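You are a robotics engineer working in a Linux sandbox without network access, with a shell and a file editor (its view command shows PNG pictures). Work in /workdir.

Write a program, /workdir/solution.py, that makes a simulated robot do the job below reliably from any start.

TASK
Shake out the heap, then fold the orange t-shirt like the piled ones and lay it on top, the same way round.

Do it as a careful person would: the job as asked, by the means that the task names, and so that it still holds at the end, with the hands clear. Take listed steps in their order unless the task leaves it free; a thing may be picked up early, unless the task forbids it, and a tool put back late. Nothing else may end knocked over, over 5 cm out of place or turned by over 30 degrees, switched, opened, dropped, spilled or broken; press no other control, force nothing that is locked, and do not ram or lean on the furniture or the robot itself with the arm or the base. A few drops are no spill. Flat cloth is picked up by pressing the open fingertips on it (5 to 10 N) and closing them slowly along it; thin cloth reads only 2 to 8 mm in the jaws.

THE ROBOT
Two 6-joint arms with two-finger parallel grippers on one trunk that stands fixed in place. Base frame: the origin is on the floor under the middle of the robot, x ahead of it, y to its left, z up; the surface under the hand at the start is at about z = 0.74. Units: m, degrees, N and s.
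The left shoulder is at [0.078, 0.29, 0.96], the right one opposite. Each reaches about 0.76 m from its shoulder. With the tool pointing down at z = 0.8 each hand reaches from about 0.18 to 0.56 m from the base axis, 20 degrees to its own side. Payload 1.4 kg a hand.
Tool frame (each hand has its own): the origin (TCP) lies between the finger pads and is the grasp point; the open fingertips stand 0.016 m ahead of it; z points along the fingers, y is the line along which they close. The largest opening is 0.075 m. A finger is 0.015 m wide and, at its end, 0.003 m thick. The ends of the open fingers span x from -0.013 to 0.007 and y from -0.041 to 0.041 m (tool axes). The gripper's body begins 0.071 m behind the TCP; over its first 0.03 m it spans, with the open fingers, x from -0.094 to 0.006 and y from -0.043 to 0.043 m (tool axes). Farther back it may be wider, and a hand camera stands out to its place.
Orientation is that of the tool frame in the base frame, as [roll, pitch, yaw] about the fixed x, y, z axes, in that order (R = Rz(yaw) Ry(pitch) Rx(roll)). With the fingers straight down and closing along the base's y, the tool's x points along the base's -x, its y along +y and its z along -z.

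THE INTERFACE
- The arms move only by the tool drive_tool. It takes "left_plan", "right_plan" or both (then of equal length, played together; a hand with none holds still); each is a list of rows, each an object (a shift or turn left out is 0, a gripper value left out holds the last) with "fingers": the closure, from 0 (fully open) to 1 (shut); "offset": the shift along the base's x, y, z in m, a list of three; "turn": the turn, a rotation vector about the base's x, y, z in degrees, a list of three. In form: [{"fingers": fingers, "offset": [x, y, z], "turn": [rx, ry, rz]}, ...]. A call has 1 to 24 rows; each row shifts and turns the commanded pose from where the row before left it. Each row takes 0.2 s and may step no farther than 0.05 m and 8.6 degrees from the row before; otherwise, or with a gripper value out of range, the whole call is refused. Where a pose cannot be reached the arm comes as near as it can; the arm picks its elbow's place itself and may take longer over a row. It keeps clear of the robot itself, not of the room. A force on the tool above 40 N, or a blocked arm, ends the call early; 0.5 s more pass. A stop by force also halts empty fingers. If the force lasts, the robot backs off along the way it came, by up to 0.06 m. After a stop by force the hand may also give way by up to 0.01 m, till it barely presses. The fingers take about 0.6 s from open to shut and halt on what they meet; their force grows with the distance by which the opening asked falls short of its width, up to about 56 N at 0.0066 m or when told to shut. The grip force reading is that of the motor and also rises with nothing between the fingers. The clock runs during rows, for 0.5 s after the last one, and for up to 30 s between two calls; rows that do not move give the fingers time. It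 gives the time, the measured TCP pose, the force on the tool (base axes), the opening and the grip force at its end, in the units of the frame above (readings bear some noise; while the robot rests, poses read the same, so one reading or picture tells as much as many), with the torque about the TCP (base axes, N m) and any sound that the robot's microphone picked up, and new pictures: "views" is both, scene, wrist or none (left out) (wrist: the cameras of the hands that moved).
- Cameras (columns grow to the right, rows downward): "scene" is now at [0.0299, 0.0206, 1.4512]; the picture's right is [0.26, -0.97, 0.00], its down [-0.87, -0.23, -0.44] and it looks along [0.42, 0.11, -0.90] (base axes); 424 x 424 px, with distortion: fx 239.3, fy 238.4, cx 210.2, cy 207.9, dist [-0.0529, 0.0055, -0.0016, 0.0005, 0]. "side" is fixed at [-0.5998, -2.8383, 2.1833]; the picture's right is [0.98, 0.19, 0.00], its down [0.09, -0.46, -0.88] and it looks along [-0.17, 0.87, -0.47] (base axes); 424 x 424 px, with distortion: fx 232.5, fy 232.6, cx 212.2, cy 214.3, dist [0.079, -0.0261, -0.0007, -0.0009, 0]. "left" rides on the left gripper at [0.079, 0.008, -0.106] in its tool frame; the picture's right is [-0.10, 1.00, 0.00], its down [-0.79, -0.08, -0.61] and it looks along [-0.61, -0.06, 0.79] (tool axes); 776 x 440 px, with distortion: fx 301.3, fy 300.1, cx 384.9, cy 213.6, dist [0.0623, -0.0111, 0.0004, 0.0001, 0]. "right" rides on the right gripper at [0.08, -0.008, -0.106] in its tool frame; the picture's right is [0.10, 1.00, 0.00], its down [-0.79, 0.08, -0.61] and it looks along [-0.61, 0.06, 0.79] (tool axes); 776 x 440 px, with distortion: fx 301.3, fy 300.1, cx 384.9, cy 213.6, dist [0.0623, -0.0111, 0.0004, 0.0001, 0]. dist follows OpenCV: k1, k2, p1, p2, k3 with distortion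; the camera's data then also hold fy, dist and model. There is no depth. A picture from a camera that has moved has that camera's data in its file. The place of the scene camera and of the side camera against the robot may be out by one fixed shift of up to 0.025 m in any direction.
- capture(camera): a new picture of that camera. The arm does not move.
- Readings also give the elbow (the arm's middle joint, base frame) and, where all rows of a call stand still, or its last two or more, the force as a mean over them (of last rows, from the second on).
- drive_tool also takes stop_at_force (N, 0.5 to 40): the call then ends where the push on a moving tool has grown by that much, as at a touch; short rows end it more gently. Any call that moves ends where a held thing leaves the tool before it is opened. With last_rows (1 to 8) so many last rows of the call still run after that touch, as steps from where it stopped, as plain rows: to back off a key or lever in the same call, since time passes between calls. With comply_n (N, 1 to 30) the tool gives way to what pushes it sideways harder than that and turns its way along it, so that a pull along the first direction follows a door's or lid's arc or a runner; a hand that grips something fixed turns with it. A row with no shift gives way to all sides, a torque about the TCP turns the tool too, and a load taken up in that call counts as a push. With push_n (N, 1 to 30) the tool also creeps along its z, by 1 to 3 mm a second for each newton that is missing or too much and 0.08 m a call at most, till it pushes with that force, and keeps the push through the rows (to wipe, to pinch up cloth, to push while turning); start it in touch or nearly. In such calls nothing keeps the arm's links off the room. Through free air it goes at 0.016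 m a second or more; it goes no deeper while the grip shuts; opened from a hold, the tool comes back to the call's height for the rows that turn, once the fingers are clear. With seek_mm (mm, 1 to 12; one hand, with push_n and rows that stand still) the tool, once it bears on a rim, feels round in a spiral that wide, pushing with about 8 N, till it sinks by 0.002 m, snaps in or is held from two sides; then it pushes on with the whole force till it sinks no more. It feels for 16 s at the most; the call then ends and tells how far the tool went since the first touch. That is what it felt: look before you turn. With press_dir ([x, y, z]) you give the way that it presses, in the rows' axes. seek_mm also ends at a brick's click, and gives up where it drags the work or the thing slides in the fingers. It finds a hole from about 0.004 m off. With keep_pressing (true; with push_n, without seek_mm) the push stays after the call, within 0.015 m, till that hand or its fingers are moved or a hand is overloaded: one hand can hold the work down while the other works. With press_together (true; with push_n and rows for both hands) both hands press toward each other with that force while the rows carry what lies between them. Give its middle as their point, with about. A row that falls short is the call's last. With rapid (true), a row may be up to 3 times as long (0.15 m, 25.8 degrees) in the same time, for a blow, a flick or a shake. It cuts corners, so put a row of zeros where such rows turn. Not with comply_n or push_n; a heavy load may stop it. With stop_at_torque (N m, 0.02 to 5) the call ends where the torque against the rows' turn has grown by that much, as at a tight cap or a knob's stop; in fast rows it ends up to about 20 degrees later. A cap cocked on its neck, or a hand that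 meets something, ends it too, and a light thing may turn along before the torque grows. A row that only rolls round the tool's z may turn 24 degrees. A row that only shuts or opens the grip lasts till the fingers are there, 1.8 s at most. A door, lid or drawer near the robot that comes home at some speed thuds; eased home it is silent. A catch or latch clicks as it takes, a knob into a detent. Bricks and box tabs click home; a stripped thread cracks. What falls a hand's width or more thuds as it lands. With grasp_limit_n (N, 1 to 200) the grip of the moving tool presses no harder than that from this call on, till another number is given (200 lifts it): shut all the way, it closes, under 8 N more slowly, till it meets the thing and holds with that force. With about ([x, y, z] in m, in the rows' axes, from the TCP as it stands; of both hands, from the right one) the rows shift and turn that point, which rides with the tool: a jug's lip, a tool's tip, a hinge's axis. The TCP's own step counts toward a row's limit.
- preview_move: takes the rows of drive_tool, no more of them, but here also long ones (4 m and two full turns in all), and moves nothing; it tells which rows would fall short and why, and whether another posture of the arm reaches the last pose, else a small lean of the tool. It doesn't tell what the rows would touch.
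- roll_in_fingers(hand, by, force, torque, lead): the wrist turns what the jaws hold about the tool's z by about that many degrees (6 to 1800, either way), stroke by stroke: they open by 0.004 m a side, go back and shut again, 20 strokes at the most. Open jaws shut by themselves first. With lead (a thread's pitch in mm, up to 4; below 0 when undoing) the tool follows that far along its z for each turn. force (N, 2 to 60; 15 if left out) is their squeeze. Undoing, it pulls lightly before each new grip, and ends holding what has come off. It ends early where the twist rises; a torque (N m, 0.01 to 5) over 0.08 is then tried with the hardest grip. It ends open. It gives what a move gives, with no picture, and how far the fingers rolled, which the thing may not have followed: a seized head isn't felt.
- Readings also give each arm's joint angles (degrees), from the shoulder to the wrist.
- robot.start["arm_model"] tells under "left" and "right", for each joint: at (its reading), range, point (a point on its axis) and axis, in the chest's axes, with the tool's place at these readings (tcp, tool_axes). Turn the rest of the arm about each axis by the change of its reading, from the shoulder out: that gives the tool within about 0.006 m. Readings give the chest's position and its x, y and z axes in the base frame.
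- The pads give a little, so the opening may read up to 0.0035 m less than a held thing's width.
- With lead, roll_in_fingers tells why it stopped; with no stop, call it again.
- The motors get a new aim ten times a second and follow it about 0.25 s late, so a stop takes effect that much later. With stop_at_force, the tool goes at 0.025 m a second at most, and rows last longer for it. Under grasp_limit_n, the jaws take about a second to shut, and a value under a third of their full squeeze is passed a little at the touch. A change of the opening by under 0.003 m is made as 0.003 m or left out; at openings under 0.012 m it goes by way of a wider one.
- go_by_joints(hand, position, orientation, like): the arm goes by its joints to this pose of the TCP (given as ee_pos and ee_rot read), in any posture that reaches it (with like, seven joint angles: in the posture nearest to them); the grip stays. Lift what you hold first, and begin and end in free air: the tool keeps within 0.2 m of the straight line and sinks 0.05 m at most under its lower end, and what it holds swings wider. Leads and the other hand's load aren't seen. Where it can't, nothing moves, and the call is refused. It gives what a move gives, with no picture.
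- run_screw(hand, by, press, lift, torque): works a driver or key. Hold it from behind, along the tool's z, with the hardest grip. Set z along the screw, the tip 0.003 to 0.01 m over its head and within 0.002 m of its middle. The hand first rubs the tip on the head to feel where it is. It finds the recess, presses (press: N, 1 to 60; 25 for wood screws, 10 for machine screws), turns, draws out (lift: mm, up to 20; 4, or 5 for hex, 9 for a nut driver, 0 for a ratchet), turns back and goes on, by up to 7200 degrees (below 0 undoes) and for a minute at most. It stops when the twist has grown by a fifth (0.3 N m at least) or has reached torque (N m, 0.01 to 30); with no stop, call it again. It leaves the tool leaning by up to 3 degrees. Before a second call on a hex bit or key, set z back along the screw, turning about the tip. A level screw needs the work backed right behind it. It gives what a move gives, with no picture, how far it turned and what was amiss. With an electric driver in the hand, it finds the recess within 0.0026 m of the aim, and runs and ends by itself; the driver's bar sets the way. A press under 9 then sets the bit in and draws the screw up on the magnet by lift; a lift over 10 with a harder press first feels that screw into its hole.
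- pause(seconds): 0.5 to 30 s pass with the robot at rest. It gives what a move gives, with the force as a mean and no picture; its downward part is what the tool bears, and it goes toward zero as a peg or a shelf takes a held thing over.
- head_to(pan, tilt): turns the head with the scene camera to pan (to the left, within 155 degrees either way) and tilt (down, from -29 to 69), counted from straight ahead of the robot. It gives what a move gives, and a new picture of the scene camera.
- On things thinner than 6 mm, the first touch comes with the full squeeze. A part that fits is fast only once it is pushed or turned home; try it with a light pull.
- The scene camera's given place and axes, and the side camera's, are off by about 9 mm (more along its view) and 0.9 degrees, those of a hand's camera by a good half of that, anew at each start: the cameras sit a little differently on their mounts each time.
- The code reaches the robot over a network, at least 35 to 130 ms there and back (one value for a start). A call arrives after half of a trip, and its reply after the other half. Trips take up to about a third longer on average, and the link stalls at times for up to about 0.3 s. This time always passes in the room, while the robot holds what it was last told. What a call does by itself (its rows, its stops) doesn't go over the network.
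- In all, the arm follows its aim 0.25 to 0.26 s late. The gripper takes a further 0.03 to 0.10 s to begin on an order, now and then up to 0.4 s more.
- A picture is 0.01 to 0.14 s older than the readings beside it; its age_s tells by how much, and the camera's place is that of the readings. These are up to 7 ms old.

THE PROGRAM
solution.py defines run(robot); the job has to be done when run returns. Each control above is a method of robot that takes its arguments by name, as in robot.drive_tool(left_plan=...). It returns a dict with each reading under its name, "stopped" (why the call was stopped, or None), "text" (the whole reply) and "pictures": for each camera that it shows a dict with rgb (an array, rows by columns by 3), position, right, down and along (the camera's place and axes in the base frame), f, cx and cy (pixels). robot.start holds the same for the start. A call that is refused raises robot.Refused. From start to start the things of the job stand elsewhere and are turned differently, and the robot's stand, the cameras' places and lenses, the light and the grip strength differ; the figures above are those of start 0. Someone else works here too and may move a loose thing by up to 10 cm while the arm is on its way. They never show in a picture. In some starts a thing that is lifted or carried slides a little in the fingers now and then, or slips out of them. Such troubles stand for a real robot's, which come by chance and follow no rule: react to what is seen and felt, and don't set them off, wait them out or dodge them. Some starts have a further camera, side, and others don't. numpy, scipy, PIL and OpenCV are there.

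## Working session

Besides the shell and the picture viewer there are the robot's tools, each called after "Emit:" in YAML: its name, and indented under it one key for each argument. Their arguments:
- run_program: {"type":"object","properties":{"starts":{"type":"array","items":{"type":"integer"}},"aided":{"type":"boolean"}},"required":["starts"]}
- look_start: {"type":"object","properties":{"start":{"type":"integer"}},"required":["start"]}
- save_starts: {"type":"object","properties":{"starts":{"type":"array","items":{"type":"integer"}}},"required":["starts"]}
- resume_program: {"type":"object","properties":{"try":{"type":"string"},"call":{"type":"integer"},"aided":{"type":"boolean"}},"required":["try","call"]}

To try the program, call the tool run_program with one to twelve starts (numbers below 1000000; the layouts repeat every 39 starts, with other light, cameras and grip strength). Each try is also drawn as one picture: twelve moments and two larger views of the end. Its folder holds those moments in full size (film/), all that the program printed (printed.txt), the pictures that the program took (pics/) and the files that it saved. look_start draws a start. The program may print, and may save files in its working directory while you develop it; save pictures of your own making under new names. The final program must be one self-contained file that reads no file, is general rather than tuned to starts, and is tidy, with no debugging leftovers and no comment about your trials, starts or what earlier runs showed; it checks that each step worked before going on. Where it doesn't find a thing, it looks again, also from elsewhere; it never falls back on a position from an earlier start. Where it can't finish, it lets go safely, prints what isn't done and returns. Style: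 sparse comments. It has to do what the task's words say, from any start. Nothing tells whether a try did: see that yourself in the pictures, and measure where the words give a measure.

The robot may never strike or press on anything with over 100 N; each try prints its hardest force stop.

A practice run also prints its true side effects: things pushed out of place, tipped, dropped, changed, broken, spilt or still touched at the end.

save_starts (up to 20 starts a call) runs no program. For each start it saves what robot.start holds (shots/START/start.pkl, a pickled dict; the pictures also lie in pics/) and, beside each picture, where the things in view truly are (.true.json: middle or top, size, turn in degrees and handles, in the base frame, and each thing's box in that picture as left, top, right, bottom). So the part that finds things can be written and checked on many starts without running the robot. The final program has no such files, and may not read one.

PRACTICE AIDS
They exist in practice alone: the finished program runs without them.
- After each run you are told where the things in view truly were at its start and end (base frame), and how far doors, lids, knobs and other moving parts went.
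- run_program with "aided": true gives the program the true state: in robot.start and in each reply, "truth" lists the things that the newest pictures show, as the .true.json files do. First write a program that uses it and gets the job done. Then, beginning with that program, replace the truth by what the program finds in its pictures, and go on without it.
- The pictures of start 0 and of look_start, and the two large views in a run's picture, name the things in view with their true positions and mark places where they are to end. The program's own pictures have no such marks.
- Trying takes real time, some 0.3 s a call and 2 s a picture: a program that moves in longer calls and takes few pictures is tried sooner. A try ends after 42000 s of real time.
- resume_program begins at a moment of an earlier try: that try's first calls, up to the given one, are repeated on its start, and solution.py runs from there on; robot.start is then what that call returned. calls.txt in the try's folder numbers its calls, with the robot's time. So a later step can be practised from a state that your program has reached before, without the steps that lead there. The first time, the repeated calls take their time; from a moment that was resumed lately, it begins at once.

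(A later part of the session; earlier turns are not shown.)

```bash
cd /workdir && ls dev && wc -l dev/p*_*.py | tail -30 && cat dev/p1_base.py dev/p2_arm.py
```

```text
an.py
bk.sh
cl.py
col.py
cr.py
dbg.py
dr.py
dry.py
dry2.py
dry3.py
e1.py
e10.py
e11.py
e12.py
e13.py
e2.py
e3.py
e4.py
e5.py
e6.py
e7.py
e8.py
e9.py
en.py
ev.py
fitc.py
fitc2.py
fitk.py
fl.py
fo.py
ga.py
gp.py
gq.py
gv.py
hc.py
kin.py
l1.py
ld.py
le.py
lib0.py
lib1.py
lib2.py
ly.py
mk.sh
mont.py
mp.py
p1_base.py
p2_035.py
p2_040.py
p2_042.py
p2_047.py
p2_048.py
p2_049.py
p2_050.py
p2_051.py
p2_052.py
p2_arm.py
p2_old.py
p3_035.py
p3_040.py
p3_047.py
p3_048.py
p3_049.py
p3_050.py
p3_051.py
p3_052.py
p3_old.py
p3_see.py
p4_023.py
p4_035.py
p4_038.py
p4_040.py
p4_042.py
p4_043.py
p4_044.py
p4_047.py
p4_048.py
p4_049.py
p4_050.py
p4_051.py
p4_052.py
p4_hang.py
p4_job.py
p4_old.py
pk.sh
probe.py
ps.py
reach.py
reach2.py
reach3.py
sc.py
seq.py
sm.py
st.py
sv.py
sz.py
t1.py
t2.py
t3.py
t4.py
tops.py
tpl.py
v.py
vis.py
wfit.py
wp.py
wv.py
x.py
x_037.py
x_wide.py
   296 dev/p2_052.py
   296 dev/p2_arm.py
   228 dev/p2_old.py
   247 dev/p3_035.py
   286 dev/p3_040.py
   309 dev/p3_047.py
   323 dev/p3_048.py
   323 dev/p3_049.py
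   325 dev/p3_050.py
   325 dev/p3_051.py
   332 dev/p3_052.py
   220 dev/p3_old.py
   332 dev/p3_see.py
   168 dev/p4_023.py
   204 dev/p4_035.py
   258 dev/p4_038.py
   253 dev/p4_040.py
   322 dev/p4_042.py
   363 dev/p4_043.py
   349 dev/p4_044.py
   352 dev/p4_047.py
   391 dev/p4_048.py
   396 dev/p4_049.py
   384 dev/p4_050.py
   390 dev/p4_051.py
   388 dev/p4_052.py
   205 dev/p4_hang.py
   388 dev/p4_job.py
   192 dev/p4_old.py
 11156 total
"""Shakes out the orange t-shirt, folds it like the piled ones and lays it on their pile."""
import copy

import cv2
import numpy as np
from scipy.ndimage import binary_fill_holes, distance_transform_edt
from scipy.optimize import least_squares
from scipy.spatial.distance import cdist
from scipy.spatial.transform import Rotation

HANDS = ('left', 'right')
SIDE = {'left': 1, 'right': -1}
UP = np.array([0., 0., 1.])
TABLE = 0.74
PILE_TOP = 0.804
TIP = 0.016


class Failed(Exception):
    """A step did not work."""


class Missed(Failed):
    """A grip did not work, and the shirt still lies much as it did."""


def vec(*values):
    return np.array(values, float)


def dot(a, b):
    return (a * b).sum(-1, keepdims=True)


def unit(degrees):
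    return vec(np.cos(np.radians(degrees)), np.sin(np.radians(degrees)), 0)


def turn(degrees):
    return Rotation.from_rotvec(np.array(degrees, float), degrees=True).as_matrix()


def turn_between(start, end):
    return Rotation.from_matrix(end @ start.T).as_rotvec(degrees=True)


def facing(heading, lean=0, tilt=0):
    """Fingers down, closing across the heading; lean swings them ahead, tilt to the left."""
    return turn([0, 0, heading]) @ turn([tilt, 0, 0]) @ turn([0, -lean, 0]) @ np.diag([-1., 1, -1])


class Frame:
    """A place on the table, with its first axis toward the collar and its second to the left."""

    def __init__(self, x, y, angle):
        self.x, self.y, self.angle = x, y, angle
        self.axes = np.array([unit(angle), unit(angle + 90), UP])

    def __call__(self, along, across, z=0.):
        return self.world(vec(along, across, z))

    def world(self, points):
        return vec(self.x, self.y, 0) + points @ self.axes

    def local(self, points):
        return (points - vec(self.x, self.y, 0)) @ self.axes.T

    def moved(self, along=0., across=0., angle=0.):
        return Frame(*self(along, across)[:2], self.angle + angle)

    def toward(self, other, share):
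        return Frame(*(a + (b - a) * share for a, b in
                       ((self.x, other.x), (self.y, other.y), (self.angle, other.angle))))


# ---------------------------------------------------------------- arms

LINKS = (0.264, 0.2522, 0.0739, 0.1825)
KINK = 13.75
JOINT_LOW, JOINT_HIGH = vec(-150, -84, 30, -83, -70, -112), vec(150, 114, 165, 83, 70, 112)
STIFFNESS = vec(80, 78, 80, 15, 12, 12)
RADII = vec(*[.035] * 4, .05, .04, .04, .04, .045, .035, .04, .035, .04, .05, .03, .025)
WRIST, BULKY = slice(8, 11), [-4, -3, -1]
# Balls round a hand (tool axes from the fingertips, and radius), which must clear the trunk's front beam.
HULL = np.array([(-.075, .041, -.078, .027), (-.075, -.041, -.078, .027), (-.008, .016, -.076, .05),
                 (-.008, -.016, -.076, .05), (.097, 0, -.13, .018), (-.012, 0, -.037, .049), (-.042, 0, -.193, .032)])
BEAM = (-1, -1, .8), (.161, 1, .858)
LEEWAY = np.array([(lean, tilt, yaw) for lean in range(-40, 41, 5) for tilt in range(-45, 46, 9)
                   for yaw in range(-30, 31, 10)], float)


def outside(points, low, high):
    """How far the points are from the box between these corners."""
    return np.linalg.norm(points - np.clip(points, low, high), axis=-1)


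class Posture:
    """Joints and covering balls of an arm with its fingertips at tip; takes many attitudes at once."""

    def __init__(self, hand, tip, attitude):
        x, z = attitude[..., 0], attitude[..., 2]
        base = vec(.06, .3 * SIDE[hand], .96)
        wrist = tip - LINKS[3] * z - .044 * x
        out = (wrist - base) * vec(1, 1, 0)
        out /= np.sqrt(dot(out, out))
        across = np.cross(UP, out)
        last = z - across * dot(z, across)
        last /= np.sqrt(dot(last, last))
        normal = np.cross(last, across)
        shoulder, knuckle = base + .02 * out, wrist - LINKS[2] * last
        span = np.sqrt(dot(knuckle - shoulder, knuckle - shoulder))

        def pitch(v):
            return np.arctan2(dot(v, out), v[..., 2:]) % (2 * np.pi)

        bend = (LINKS[0] ** 2 + span ** 2 - LINKS[1] ** 2) / (2 * LINKS[0] * span)
        upper = pitch(knuckle - shoulder) - np.arccos(np.clip(bend, -1, 1))
        elbow = shoulder + LINKS[0] * (out * np.sin(upper) + UP * np.cos(upper))
        fore = pitch(knuckle - elbow)
        self.joints = vec(0, 0, KINK, -KINK, 0, 0) + np.degrees(np.concatenate(
            [np.arctan2(out[..., 1:2], out[..., :1]), upper, fore - upper, pitch(last) - fore,
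             np.arcsin(dot(z, across)), np.arctan2(dot(np.cross(x, normal), z), -dot(normal, x))], -1))
        self.slack = (np.minimum(self.joints - JOINT_LOW, JOINT_HIGH - self.joints).min(-1)
                      - 1e3 * np.maximum(span[..., 0] - LINKS[0] - LINKS[1], 0))
        self.balls = np.stack([
            *(a + (b - a) * t for a, b in ((shoulder, elbow), (elbow, knuckle)) for t in (0, .25, .5, .75)),
            knuckle, wrist + .04 * normal, wrist + .07 * normal, wrist + .035 * z, tip - .13 * z - .044 * x,
            tip - .11 * z - .05 * x, tip - .05 * z, tip - .122 * z + .08 * x], -2)
        hull = np.concatenate([self.balls[..., WRIST, :], tip + HULL[:, :3] @ np.swapaxes(attitude, -1, -2)], -2)
        self.clearance = (outside(hull, *BEAM) - np.r_[RADII[WRIST], HULL[:, 3]]).min(-1)
        self.pivots = [base, shoulder, elbow, knuckle, wrist, wrist]
        self.hinges = [UP, across, across, across, normal, z]


def pose_of(hand, joints):
    out, across = unit(joints[0]), unit(joints[0] + 90)
    upper, fore, last = (out * np.sin(a) + UP * np.cos(a) for a in
                         np.radians(np.cumsum(joints[1:4]) - vec(0, KINK, 0)))
    z = last * np.cos(np.radians(joints[4])) + across * np.sin(np.radians(joints[4]))
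    x = turn(z * joints[5]) @ np.cross(across, last)
    wrist = vec(.06, .3 * SIDE[hand], .96) + .02 * out + vec(*LINKS[:3]) @ np.array([upper, fore, last])
    return wrist + LINKS[3] * z + .044 * x, np.column_stack([x, np.cross(z, x), z])


def pressing(hand, tip, attitude, force):
    """The command under which the soft joints press the fingertips down at tip with that force."""
    arm = Posture(hand, tip, attitude)
    hinges = np.array(arm.hinges)
    levers = np.cross(hinges, tip - np.array(arm.pivots))
    give = levers @ (-force * UP) / STIFFNESS
    return tip + give @ levers, turn(np.degrees(give @ hinges)) @ attitude


def sunk(hand, pose, z):
    """The pose at height z on the slanting line along which the arm gives way when it presses down."""
    tip, attitude = pose
    give = pressing(hand, tip, attitude, 1)[0] - tip
    return tip + give * (z - tip[2]) / give[2], attitude


def gaps(left, right):
    apart = cdist(left.reshape(-1, 3), right.reshape(-1, 3)).reshape(*left.shape[:2], *right.shape[:2])
    return (apart - RADII[:, None, None] - RADII).min((1, 3))


def attitudes(hand, tips, wish, pile, level, before):
    """The least costly attitudes near the wished one at all tips: costs, attitudes and balls at each tip."""
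    leeway = LEEWAY[LEEWAY[:, 1] == 0] if level else LEEWAY
    options = wish @ turn(np.outer(leeway[:, 0], [0, -1, 0])) @ turn(np.outer(leeway[:, 1], [1, 0, 0]))
    cost, margin = leeway ** 2 @ vec(1, 1, 4 if level else 2), 7 if level else 4
    if before:
        options = options @ turn(np.outer(leeway[:, 2], [0, 0, 2]))
        rolls = Posture(hand, tips[0], options).joints[:, 5] - Posture(hand, *before[hand]).joints[5]
        cost += 1e3 * np.maximum(np.abs(rolls) - 80, 0) + .2 * (turn_between(before[hand][1], options) ** 2).sum(1)
    else:
        options = turn(np.outer(leeway[:, 2], UP)) @ options
    arms = [Posture(hand, tip, options) for tip in tips]
    for arm in arms:
        room = arm.balls[:, BULKY, 2] - TABLE
        if pile is not None:
            room = np.minimum(room, outside(pile.local(arm.balls[:, BULKY]), (-.09, -.085, 0), (.09, .085, PILE_TOP)))
        room = np.minimum((room - RADII[BULKY]).min(1) - .01, arm.clearance - .02)
        elbow = np.minimum(arm.joints[:, 2] - JOINT_LOW[2], JOINT_HIGH[2] - arm.joints[:, 2])
        cost += (1e6 * np.maximum(-room, 0) + 1e3 * np.maximum(margin - arm.slack, 0)
                 + (60 if before else 1e3) * np.maximum(margin + 15 - elbow, 0))
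    best = np.argsort(cost)[:200]
    return cost[best], options[best], [arm.balls[best] for arm in arms]


def shifted(poses, offset):
    return {hand: (tip + (offset[hand] if isinstance(offset, dict) else offset), attitude)
            for hand, (tip, attitude) in poses.items()}


def parted(poses, distance):
    """The poses with each hand that much farther from the other one."""
    line = poses['left'][0] - poses['right'][0]
    return shifted(poses, {hand: line / np.linalg.norm(line) * distance * SIDE[hand] for hand in HANDS})


def jaws(poses, opening):
    """The poses at which the lower fingertips of tilted jaws, that far open, lie at the given ones."""
    return shifted(poses, {hand: attitude[:, 1] * np.sign(attitude[2, 1]) * opening / 2
                           for hand, (_, attitude) in poses.items()})


class Arms:
    """Moves the hands by poses: {hand: (fingertip position, attitude)}."""

    PARKED = {'left': (vec(.25, .52, .96), facing(0, 10)), 'right': (vec(.2, -.58, .98), facing(-40))}

    def __init__(self, robot):
        self.robot, self.reading, self.pile = robot, robot.start, None
        self.aim = {hand: self.pose(hand) for hand in HANDS}

    def pose(self, hand):
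        attitude = Rotation.from_euler('xyz', self.reading[hand + '_ee_rot'], degrees=True).as_matrix()
        return np.array(self.reading[hand + '_ee_pos']) + TIP * attitude[:, 2], attitude

    def sight(self, hand):
        return self.reading['pictures'][hand], *self.pose(hand), self.reading[hand + '_finger_gap']

    def hold(self, least=.0004):
        """Whether both hands have at least that much cloth between their fingers."""
        return all(least < self.reading[hand + '_finger_gap'] < .02 for hand in HANDS)

    def arrange(self, wish, *others, level=False, before=None):
        """Keeps the fingertips where wished and turns the hands so that the arms get there, and to the other poses.

        Level keeps the slope of the jaws. Given the poses before, the hands stay near them and may roll less than wished.
        """
        options = [attitudes(hand, [poses[hand][0] for poses in (wish, *others)], wish[hand][1], self.pile, level, before)
                   for hand in wish]
        total = options[0][0]
        if len(wish) == 2:
            apart = np.min(list(map(gaps, options[0][2], options[1][2])), 0)
            total = total[:, None] + options[1][0] + 2e5 * np.maximum(.036 - apart, 0)
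        picks = np.unravel_index(total.argmin(), total.shape)
        return {hand: (wish[hand][0], option[1][i]) for hand, option, i in zip(wish, options, picks)}

    def chain(self, *wishes):
        """Arranges one wish after the other, from where the hands are."""
        ways = [self.aim]
        for wish in wishes:
            ways.append(self.arrange(wish, before=ways[-1]))
        return ways[1:]

    def play(self, steps, openings=None, views=None, **options):
        """Runs one row a step and returns how many steps were left undone."""
        for first in range(0, len(steps), 24):
            plans = {hand + '_plan': [] for hand in steps[0]}
            for i, step in enumerate(steps[first:first + 24], first):
                for hand, (tip, attitude) in step.items():
                    tip0, attitude0 = self.aim[hand]
                    row = {'offset': (tip - tip0 - TIP * (attitude - attitude0)[:, 2]).tolist(),
                           'turn': turn_between(attitude0, attitude).tolist()}
                    if openings is not None:
                        row['fingers'] = float(1 - openings[min(i, len(openings) - 1)] / .075)
                    plans[hand + '_plan'].append(row)
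                    self.aim[hand] = tip, attitude
            if views and first + 24 >= len(steps):
                options['views'] = views
            self.reading = self.robot.drive_tool(**plans, **options)
            if self.reading['stopped'] or 'short by' in self.reading['text']:
                self.aim.update({hand: self.pose(hand) for hand in steps[0]})
                return len(steps) - first
        return 0

    def route(self, ways, speed, rate=40):
        keys = [{hand: self.aim[hand] for hand in ways[0]}, *ways]
        turns = [{h: turn_between(a[h][1], b[h][1]) for h in b} for a, b in zip(keys, ways)]
        times = np.cumsum([0] + [
            max(max(np.linalg.norm(b[h][0] - a[h][0]) / speed, np.linalg.norm(t[h]) / rate, 1e-6) for h in b)
            for a, b, t in zip(keys, ways, turns)])
        steps = []
        for now in np.linspace(0, times[-1], int(times[-1] / .2) + 2)[1:]:
            i = min(np.searchsorted(times, now), len(ways)) - 1
            share = (now - times[i]) / (times[i + 1] - times[i])
            steps.append({h: (tip + (ways[i][h][0] - tip) * share, turn(turns[i][h] * share) @ attitude)
                          for h, (tip, attitude) in keys[i].items()})
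        return steps

    def go(self, *ways, speed=.2, rest=0, **options):
        steps = self.route(ways, speed)
        return not self.play(steps + steps[-1:] * rest, **options)

    def travel(self, goal, **options):
        """Goes through free air by even turns of the joints."""
        for _ in range(3):
            ends = {h: (Posture(h, *self.aim[h]).joints, Posture(h, *goal[h]).joints) for h in goal}
            ways = [{h: pose_of(h, a + (b - a) * share) for h, (a, b) in ends.items()}
                    for share in np.linspace(0, 1, 13)[1:-1]]
            arrived = self.go(*ways, goal, speed=.235, **options)
            astray = [hand for hand in goal if np.linalg.norm(self.pose(hand)[0] - goal[hand][0]) > .016]
            if arrived and not astray:
                return
            self.aim.update({hand: self.pose(hand) for hand in astray})
        raise Failed('the hands could not get to their place')

    def park(self, **options):
        self.travel(self.PARKED, **options)

    def carry(self, *ways, speed=.18, **options):
        """Follows the ways with cloth in both hands, and goes on after a mere hitch."""
        for _ in range(3):
            done = self.go(*ways, speed=speed, **options)
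            if not self.hold():
                raise Failed('the shirt slipped out of the fingers')
            if done:
                return
            distance = [sum(np.linalg.norm(way[h][0] - self.aim[h][0]) for h in HANDS) for way in ways]
            ways = ways[min(np.argmin(distance) + 1, len(ways) - 1):]
        if distance[-1] > .04:
            raise Failed('the hands could not carry the shirt on')

    def press(self, poses, force=6, **options):
        """Lowers the fingertips on to what lies under them; the force may be given for each hand."""
        poses = dict(poses)
        force = force if isinstance(force, dict) else dict.fromkeys(poses, force)
        ways = [{hand: sunk(hand, pose, pose[0][2] + .012) for hand, pose in poses.items()}]
        for _ in range(4):
            self.go(*ways, {hand: pressing(hand, *pose, force[hand]) for hand, pose in poses.items()},
                    speed=.025, rest=2, stop_at_force=25, **options)
            if self.reading['stopped'] or 'short by' in self.reading['text']:
                raise Missed('the hands could not get down to the shirt')
            excess = {hand: self.reading.get(hand + '_mean force', self.reading[hand + '_force'])[2] - force[hand]
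                      for hand in poses}
            wrong = [hand for hand in poses if not -1.5 < excess[hand] < 8]
            if not wrong:
                return
            ways = []
            for hand in wrong:
                poses[hand] = sunk(hand, poses[hand], self.pose(hand)[0][2] - (.002 if excess[hand] < 0 else 0))

    def pinch(self, opening):
        """Closes the pressing fingertips along the cloth."""
        self.play([shifted(self.aim, UP * .0015 * (i % 2)) for i in range(7)],
                  openings=[*np.linspace(opening, .015, 6)[1:], 0])

    def let_go(self):
        self.play([self.aim] * 2, openings=[.03])
        back = shifted(self.aim, {hand: -.04 * attitude[:, 2] for hand, (_, attitude) in self.aim.items()})
        self.go(*self.chain(back, shifted(parted(back, .025), UP * .07)), speed=.1)

    def grounded(self, poses, opening):
        """Eases tilted jaws that press on the table, and returns the poses of their lower fingertips."""
        self.play([{hand: pressing(hand, *sunk(hand, pose, self.pose(hand)[0][2]), 2) for hand, pose in poses.items()}])
        return jaws(self.aim, -opening)

    def wedge(self, end, opening):
        """Slides the lower fingertips of tilted jaws under the cloth to the end, and returns their poses."""
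        for _ in range(4):
            if self.go(jaws(end, opening), speed=.025, stop_at_force=22):
                return end
            stuck = max(HANDS, key=lambda hand: np.linalg.norm(jaws(end, opening)[hand][0] - self.aim[hand][0]))
            end = {**end, **shifted({stuck: end[stuck]}, UP * .0015)}
            self.go({stuck: shifted(parted(self.aim, .004), UP * .004)[stuck]})
        raise Missed('the fingers could not get under the shirt')

    def gather(self, start, end, opening):
        """Shuts tilted jaws while their lower fingertips slide along the table from start to end."""
        openings = [*np.linspace(opening, .015, 8)[1:], 0, 0]
        self.play([jaws(shifted(start, {hand: (end[hand][0] - start[hand][0]) * (opening - width) / (opening - .01)
                                        for hand in HANDS}), width) for width in np.maximum(openings, .01)],
                  openings=openings)

    def unclasp(self, way):
        """Opens tilted jaws and draws them off the cloth's end along the way."""
        self.play([self.aim] * 2, openings=[.032])
        self.go(*self.chain(shifted(self.aim, way)), speed=.06)
        self.go(*self.chain(*(shifted(parted(self.aim, .5 * rise), UP * rise) for rise in (.03, .06, .1))), speed=.15)
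```

```bash
cd /workdir && cat dev/p3_see.py
```

```text
# ---------------------------------------------------------------- sight

def outline(corners, z, step=.005):
    """Points along a closed line of (along, across) corners, and the normals on its left."""
    points, normals = [], []
    for a, b in zip(corners, np.roll(corners, -1, 0)):
        length = np.linalg.norm(b - a)
        count = max(1, int(length / step))
        points += [[*(a + (b - a) * (i + .5) / count), z] for i in range(count)]
        normals += [vec(a[1] - b[1], b[0] - a[0], 0) / length] * count
    return np.array(points), np.array(normals)


def joined(*outlines):
    return tuple(np.vstack(parts) for parts in zip(*outlines))


# The shirt's frame has its origin in the star on the chest.
HEM, NECK, COLLAR, HALF_WIDTH = -.219, .125, .141, .135
HALF = [(HEM, .135), (-.015, .135), (-.03, .169), (.045, .216), (.103, .113), (.13, .056), (.141, .047),
        (.129, .025)]
SHIRT = np.array(HALF + [(NECK, 0)] + [(a, -b) for a, b in HALF[::-1]])
STAR = np.array([unit(36 * i)[:2] * (.016 if i % 2 else .04) for i in range(10)])
FOLDED = np.array([(-.083, .062), (-.072, .068), (-.022, .077), (.048, .079), (.066, .075), (.079, .054),
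                   (.089, .048), (.083, .03), (.079, 0), (.081, -.02), (.088, -.037), (.078, -.043),
                   (.075, -.062), (.066, -.073), (.05, -.079), (-.064, -.075), (-.077, -.066),
                   (-.083, -.04), (-.087, 0)])
SHOULDER = [(0, .075), (.055, .075), (.072, .068), (.086, .045), (.08, .025)]
COLLAR_END = np.array(SHOULDER + [(.077, 0)] + [(a, -b) for a, b in SHOULDER[::-1]])
FLAT_EDGES = joined(outline(SHIRT, TABLE + .004), outline(STAR, TABLE + .007))
PILE_EDGES = outline(FOLDED, PILE_TOP - .01)
# A colour is its strong channel, its weak one and the least log ratio of the two.
ORANGE, TEAL = (0, 2, .48), (1, 0, .37)
CELL = .002
GRID = np.stack(np.meshgrid(np.arange(.05, .81, CELL), np.arange(-.64, .6, CELL), [0.], indexing='ij'),
                -1)[:, :, 0]


class View:
    """A picture with its camera."""

    def __init__(self, picture):
        self.position = np.array(picture['position'], float)
        self.axes = np.array([picture[key] for key in ('right', 'down', 'along')], float).T
        self.focal = vec(picture['f'], picture.get('fy', picture['f']))
        self.centre = vec(picture['cx'], picture['cy'])
        self.lens = picture.get('dist', np.zeros(5))
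        self.rgb = cv2.GaussianBlur(picture['rgb'].astype(np.float32), (0, 0), .6) + 3

    def moved(self, change, pivot):
        view, rotation = copy.copy(self), turn(change[3:])
        view.position = pivot + rotation @ (self.position - pivot) + change[:3]
        view.axes = rotation @ self.axes
        return view

    def project(self, points):
        seen = (points - self.position) @ self.axes
        x, y = np.moveaxis(seen[..., :2] / np.maximum(seen[..., 2:], 1e-3), -1, 0)
        k1, k2, p1, p2 = self.lens[:4]
        r = np.minimum(x * x + y * y, 3)
        gain = 1 + k1 * r + k2 * r * r
        return self.centre + self.focal * np.stack([x * gain + 2 * p1 * x * y + p2 * (r + 2 * x * x),
                                                    y * gain + 2 * p2 * x * y + p1 * (r + 2 * y * y)], -1)

    def sample(self, points):
        pixels = self.project(points).astype(np.float32)
        return cv2.remap(self.rgb, pixels, None, cv2.INTER_LINEAR, borderValue=(np.nan,) * 3)

    def tint(self, colour, points):
        """By how much the colour passes its test at the points, allowing for glare, and its chroma."""
        rgb = self.sample(points)
        strong, weak = rgb[..., colour[0]], rgb[..., colour[1]]
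        return np.log(strong / weak) + np.clip(strong / 130 - 1.83, 0, 1) - colour[2], strong - weak

    def cover(self, colour, z):
        """Over GRID at height z: 1 where the colour shows, -1 where another does, 0 where unseen."""
        return np.nan_to_num(np.sign(self.tint(colour, GRID + UP * z)[0]))

    def hide(self, balls):
        """Blanks what these balls of an arm may cover."""
        hidden = np.zeros(self.rgb.shape[:2], np.uint8)
        sizes = (RADII + .015) * self.focal[0] / ((balls - self.position) @ self.axes[:, 2])
        for centre, size in zip(self.project(balls), sizes):
            cv2.circle(hidden, centre.round().astype(int).tolist(), int(np.clip(size, 1, 200)), 1, -1)
        self.rgb[hidden > 0] = np.nan

    def ends(self, colour, points, normals, reach):
        """Where the colour ends along each normal: which were found, and how far out."""
        offsets = np.linspace(-reach, reach, 41)
        level, chroma = self.tint(colour, points[:, None] + normals[:, None] * offsets[:, None])
        width = int(np.clip(.05 / reach, 2, 8))
        crossing = (level[:, :-2 * width] > 0) & (level[:, 2 * width:] < 0)
        drop = np.where(crossing, np.nan_to_num(chroma[:, :-2 * width] - chroma[:, 2 * width:]), 0)
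        middle = offsets[width:-width]
        best = middle[(drop * (1 - .5 * np.abs(middle) / reach)).argmax(1)]
        weight = np.maximum(drop, 0) ** 2 * (np.abs(middle - best[:, None]) < .004)
        return drop.max(1) > 12, (weight @ middle) / (weight.sum(1) + 1e-9)

    def edges(self, colour, points, normals, reach):
        """The same ends in the picture: which were found, their pixels, the pixel normals."""
        found, offsets = self.ends(colour, points, normals, reach)
        spots = points + normals * offsets[:, None]
        pixels = self.project(spots)
        tangent = self.project(spots + np.cross(UP, normals) * 1e-3) - pixels
        return found, pixels[found], (tangent[:, ::-1] * vec(1, -1) / np.sqrt(dot(tangent, tangent)))[found]


class HandCamera:
    """A hand's camera, set right on its mount by the open fingertips that it shows."""

    def __init__(self, picture, tip, attitude, opening):
        view, ends, seen = View(picture), self.ends(tip, attitude, opening), []
        for column, row in view.project(ends).round().astype(int):
            patch = view.rgb[row - 45:row + 45, column - 35:column + 35]
            behind, finger = np.median(patch[:8].reshape(-1, 3), 0), patch[-8:].reshape(-1, 3)
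            finger = finger[np.argsort(finger.sum(1))[:100]].mean(0)
            dark = biggest((patch - (behind + finger) / 2) @ (behind - finger) < 0)
            top = dark.any(1).argmax()
            seen.append([column - 35 + np.nonzero(dark[top:top + 3])[1].mean(), row - 45 + top] if top
                        else [np.nan] * 2)
        self.shift = np.zeros(3)
        if np.isfinite(seen).all():
            fit = least_squares(lambda x: np.r_[(view.project(ends - attitude @ x * .005) - seen).ravel(), x],
                                np.zeros(3))
            if fit.cost < 15:
                self.shift = fit.x * .005

    @staticmethod
    def ends(tip, attitude, opening):
        return tip + np.outer([-1, 1], attitude[:, 1] * (opening / 2 + .0025)) + attitude[:, 0] * .004

    def view(self, picture, tip, attitude, opening):
        """The picture's view, with the gripper blanked."""
        view = View(picture)
        view.position += attitude @ self.shift
        rows, columns = np.indices(view.rgb.shape[:2])
        for (column, row), outward in zip(view.project(self.ends(tip, attitude, opening)), (-1, 1)):
            down, out = rows - row + 8, (columns - column) * outward
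            view.rgb[(down > 120) | (down > 0) & (out > -12 - .15 * down) & (out < 10 + 1.3 * down)] = np.nan
        return view


def biggest(mask):
    count, labels, stats, _ = cv2.connectedComponentsWithStats(mask.astype(np.uint8), connectivity=4)
    return labels == 1 + stats[1:, 4].argmax() if count > 1 else mask


def drawn(corners, frame):
    cells = (frame.world(np.c_[corners, np.zeros(len(corners))]) - GRID[0, 0])[:, 1::-1] / CELL
    mask = np.zeros(GRID.shape[:2], np.uint8)
    return cv2.fillPoly(mask, [np.round(cells * 16).astype(np.int32)], 1, shift=4) > 0


def overlap(a, b):
    return (a & b).sum() / max((a | b).sum(), 1)


def adjust(views, things, reaches=(.02, .012, .008, .006), freedom=(.03, .03, 10)):
    """Fits cameras and things to the edges seen.

    views: (view, pivot, spread of its six errors); things: (colour, edges, frame).
    """
    def state(x):
        cameras, places = x[:6 * len(views)].reshape(-1, 6), x[6 * len(views):].reshape(-1, 3)
        return ([view.moved(c * spread, pivot) for (view, pivot, spread), c in zip(views, cameras)],
                [frame.moved(*(p * freedom)) for (_, _, frame), p in zip(things, places)])

    def misfit(x):
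        cameras, frames = state(x)
        return np.concatenate([x] + [
            dot(cameras[i].project(frames[j].world(things[j][1][0][found])) - pixels, normals)[:, 0]
            * 200 / cameras[i].rgb.shape[1] for i, j, (found, pixels, normals) in matches])

    x = np.zeros(6 * len(views) + 3 * len(things))
    for reach in reaches:
        cameras, frames = state(x)
        matches = [(i, j, camera.edges(colour, frames[j].world(points), normals @ frames[j].axes, reach))
                   for i, camera in enumerate(cameras) for j, (colour, (points, normals), _) in enumerate(things)]
        x = least_squares(misfit, x, loss='soft_l1', xtol=1e-3, max_nfev=12).x
    return state(x)


def locate(view, colour, edges, frame, reaches=(.02, .012, .008, .006)):
    return adjust([(view, view.position, np.zeros(6))], [(colour, edges, frame)], reaches)[1][0]


def silhouette(points, normals, eye, radius):
    """Where the eye sees a rounded edge end, without the far stretches that it only grazes."""
    rays = points - eye
    slant = dot(rays, normals) / -rays[:, 2:]
    keep = slant[:, 0] < 1
    return (points + normals * radius * (np.hypot(slant, 1) - 1))[keep], normals[keep]


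def best_turn(mask, corners, middle):
    angle = max(range(-180, 180, 4), key=lambda a: overlap(mask, drawn(corners, Frame(*middle[:2], a))))
    return Frame(*middle[:2], angle)


def collar_shading(view, frame):
    """How uneven the pile's top looks where the frame puts the collar."""
    along, across = np.meshgrid(np.arange(.015, .066, .003), np.arange(-.036, .037, .003))
    shade = np.log(view.sample(frame.world(np.dstack([along, across, 0 * along + PILE_TOP]))).sum(-1))
    return np.nan_to_num(np.abs(cv2.Laplacian(cv2.GaussianBlur(shade, (0, 0), 1), -1))[2:-2, 2:-2]).mean()


def find_pile(view):
    top = biggest(view.cover(TEAL, PILE_TOP - .01) > 0)
    if not .018 < top.sum() * CELL ** 2 < .032:
        return None
    rough = best_turn(top, FOLDED, GRID[top].mean(0))
    rough = max((rough.moved(angle=angle) for angle in (0, 90, 180, -90)), key=lambda f: collar_shading(view, f))
    pile = locate(view, TEAL, PILE_EDGES, rough)
    return Frame(pile.x, pile.y, (pile.angle + 180) % 360 - 180)


class Shirt:
    """What a view shows of the shirt, whose edges are that much higher than those of open cloth on the table."""

    def __init__(self, view, rise=0., region=True):
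        self.view, self.rise = view, rise
        self.cloth = biggest((view.cover(ORANGE, TABLE + .007 + rise) > 0) & region)
        self.mask = binary_fill_holes(self.cloth)
        self.area = self.mask.sum() * CELL ** 2
        star = biggest(self.mask & ~self.cloth)
        self.star = GRID[star].mean(0) if .0009 < star.sum() * CELL ** 2 < .003 else None

    def spread(self):
        """Its frame if it lies open with the front up."""
        if self.star is None:
            return None
        frame = locate(self.view, ORANGE, FLAT_EDGES, best_turn(self.mask, SHIRT, self.star))
        return frame if overlap(self.mask, drawn(SHIRT, frame)) > .75 else None

    def face_down(self):
        """Its frame, with the first axis toward the hem, when the collar is toward the robot."""
        frames = [self.cover_by(SHIRT, angle) for angle in range(140, 231, 3)]
        return self.refit(max(frames, key=lambda frame: overlap(self.mask, drawn(SHIRT, frame))).moved(angle=-180))

    def half_folded(self, angle):
        """The same frame, turned nearly by angle, when the right side is folded in."""
        return self.refit(self.cover_by(np.c_[-SHIRT[:, 0], np.maximum(SHIRT[:, 1], -.08)], angle), -1)

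    def cover_by(self, corners, angle):
        """The frame at that angle in which these corners cover it best."""
        frame = Frame(.4, 0, angle)
        frame = Frame(*(frame(0, 0) + GRID[self.mask].mean(0) - GRID[drawn(corners, frame)].mean(0))[:2], angle)
        return Frame(*(frame(0, 0) + offset_between(drawn(corners, frame) * 1., self.mask * 1.))[:2], angle)

    def refit(self, back, folded=0):
        """The frame of the face-down shirt, fitted to its body's edges except on the folded side."""
        points, normals = outline(SHIRT, TABLE + .004)
        keep = (points[:, 0] > -.19) & (np.abs(points[:, 1]) < .136) & (-points[:, 1] * folded < .06)
        return locate(self.view, ORANGE, (points[keep], normals[keep]), back.moved(angle=180)).moved(angle=-180)

    def changed(self, view):
        """The share of its area by which a later view differs, apart from a margin along its outline."""
        cover = view.cover(ORANGE, TABLE + .007 + self.rise)
        gone = (cover < 0) & (distance_transform_edt(self.cloth) > 5)
        come = biggest(cover > 0) & (distance_transform_edt(~self.mask) > 5)
        return gone.sum() / self.mask.sum(), come.sum() / self.mask.sum()

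    def rim(self):
        """The points and normals of its outline."""
        contour = max(cv2.findContours(self.mask.astype(np.uint8), cv2.RETR_EXTERNAL, cv2.CHAIN_APPROX_NONE)[0], key=len)
        corners = cv2.approxPolyDP(contour, 1, True)[::-1, 0]
        points, normals = outline(GRID[corners[:, 1], corners[:, 0], :2], TABLE + .004 + self.rise)
        return points + normals * CELL / 2, normals

    def align(self, view, tip):
        """The view of a hand with a fingertip on the table at tip, moved to agree with this one, and how well."""
        drop = UP * (TABLE + .002 - tip[2])
        view, tip = view.moved(np.r_[drop, 0, 0, 0], tip), tip + drop
        near = view.cover(ORANGE, TABLE + .004 + self.rise) * (np.linalg.norm(GRID[..., :2] - tip[:2], axis=-1) < .08)
        shift = -offset_between(self.mask * 2. - 1, near)
        rim = self.rim()
        if self.rise:
            rim = silhouette(*rim, view.position + shift, .6 * self.rise)
        view = adjust([(view.moved(np.r_[shift, 0, 0, 0], tip), tip + shift, vec(.01, .01, .001, 4, 4, 4))],
                      [(ORANGE, rim, Frame(0, 0, 0))], (.03, .025, .02, .012, .008), 0)[0][0]
        seen = np.isfinite(view.sample(rim[0] + rim[1] * vec(-.006, .006)[:, None, None])).all((0, 2))
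        return view, view.edges(ORANGE, *rim, .006)[0][seen].mean() if seen.any() else 0

    def follow(self, view, back, side, expected):
        """Where the frame back has gone in a later view, going by the outline of the side left lying."""
        points, normals = self.rim()
        points, normals = back.local(points), normals @ back.axes.T
        keep = side * points[:, 1] < np.where(points[:, 0] < -.1, .03, -.02)
        return locate(view, ORANGE, (points[keep], normals[keep]), expected, (.03, .02, .012, .008))

    def cuff(self, back, side):
        """The outermost point of a sleeve."""
        cells = back.local(GRID[self.mask])[:, :2]
        cells = cells[cells[:, 0] < .03]
        return cells[side * cells[:, 1] >= np.percentile(side * cells[:, 1], 99.7)].mean(0)

    def shoulder(self, back, side, widest, inset):
        """A place that far inside the upper seam of a sleeve, as far out as the sleeve allows."""
        across = side * min(widest, abs(self.cuff(back, side)[1]) - .017)
        return vec(self.reach(back, across, -1) + .004 + inset * .87, across - side * inset * .5)

    def edge(self, frame, along, side):
        """How far the cloth goes to that side at this place on the first axis."""
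        return self.reach(frame.moved(angle=90), -along, side)

    def reach(self, frame, across, sign):
        """How far the cloth goes toward the collar (sign 1) or the hem (sign -1) on that line."""
        cells = frame.local(GRID[self.mask])
        along = cells[np.abs(cells[:, 1] - across) < .008, 0] * sign
        return sign * np.percentile(along, 99.5) if len(along) else 0.

    def box(self, angle):
        """The middle of the folded shirt, turned nearly by angle, with its half length and half width."""
        cells = GRID[self.mask]
        frame = Frame(*cells.mean(0)[:2], angle)
        for _ in range(3):
            local = frame.local(cells)
            stations = np.linspace(*np.percentile(local[:, 0], [12, 85]), 9)
            sides = np.array([np.percentile(local[np.abs(local[:, 0] - a) < .006, 1], [0, 100]) for a in stations])
            slope, across = np.polyfit(stations, sides.mean(1), 1)
            ends = np.percentile(local[np.abs(local[:, 1]) < .06, 0], [.3, 99.7])
            frame = frame.moved(ends.mean(), across, np.degrees(slope))
        return frame, np.ptp(ends) / 2, np.diff(sides).mean() / 2


def offset_between(first, second, reach=35):
    """How far the second cover of GRID puts a thing from where the first one does."""
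    score = cv2.matchTemplate(first.astype(np.float32), second[reach:-reach, reach:-reach].astype(np.float32),
                              cv2.TM_CCORR)
    shifts = reach - np.stack(np.indices(score.shape), -1).reshape(-1, 2)
    return np.r_[shifts[(score.ravel() - .3 * dot(shifts, shifts)[:, 0]).argmax()] * CELL, 0]
```

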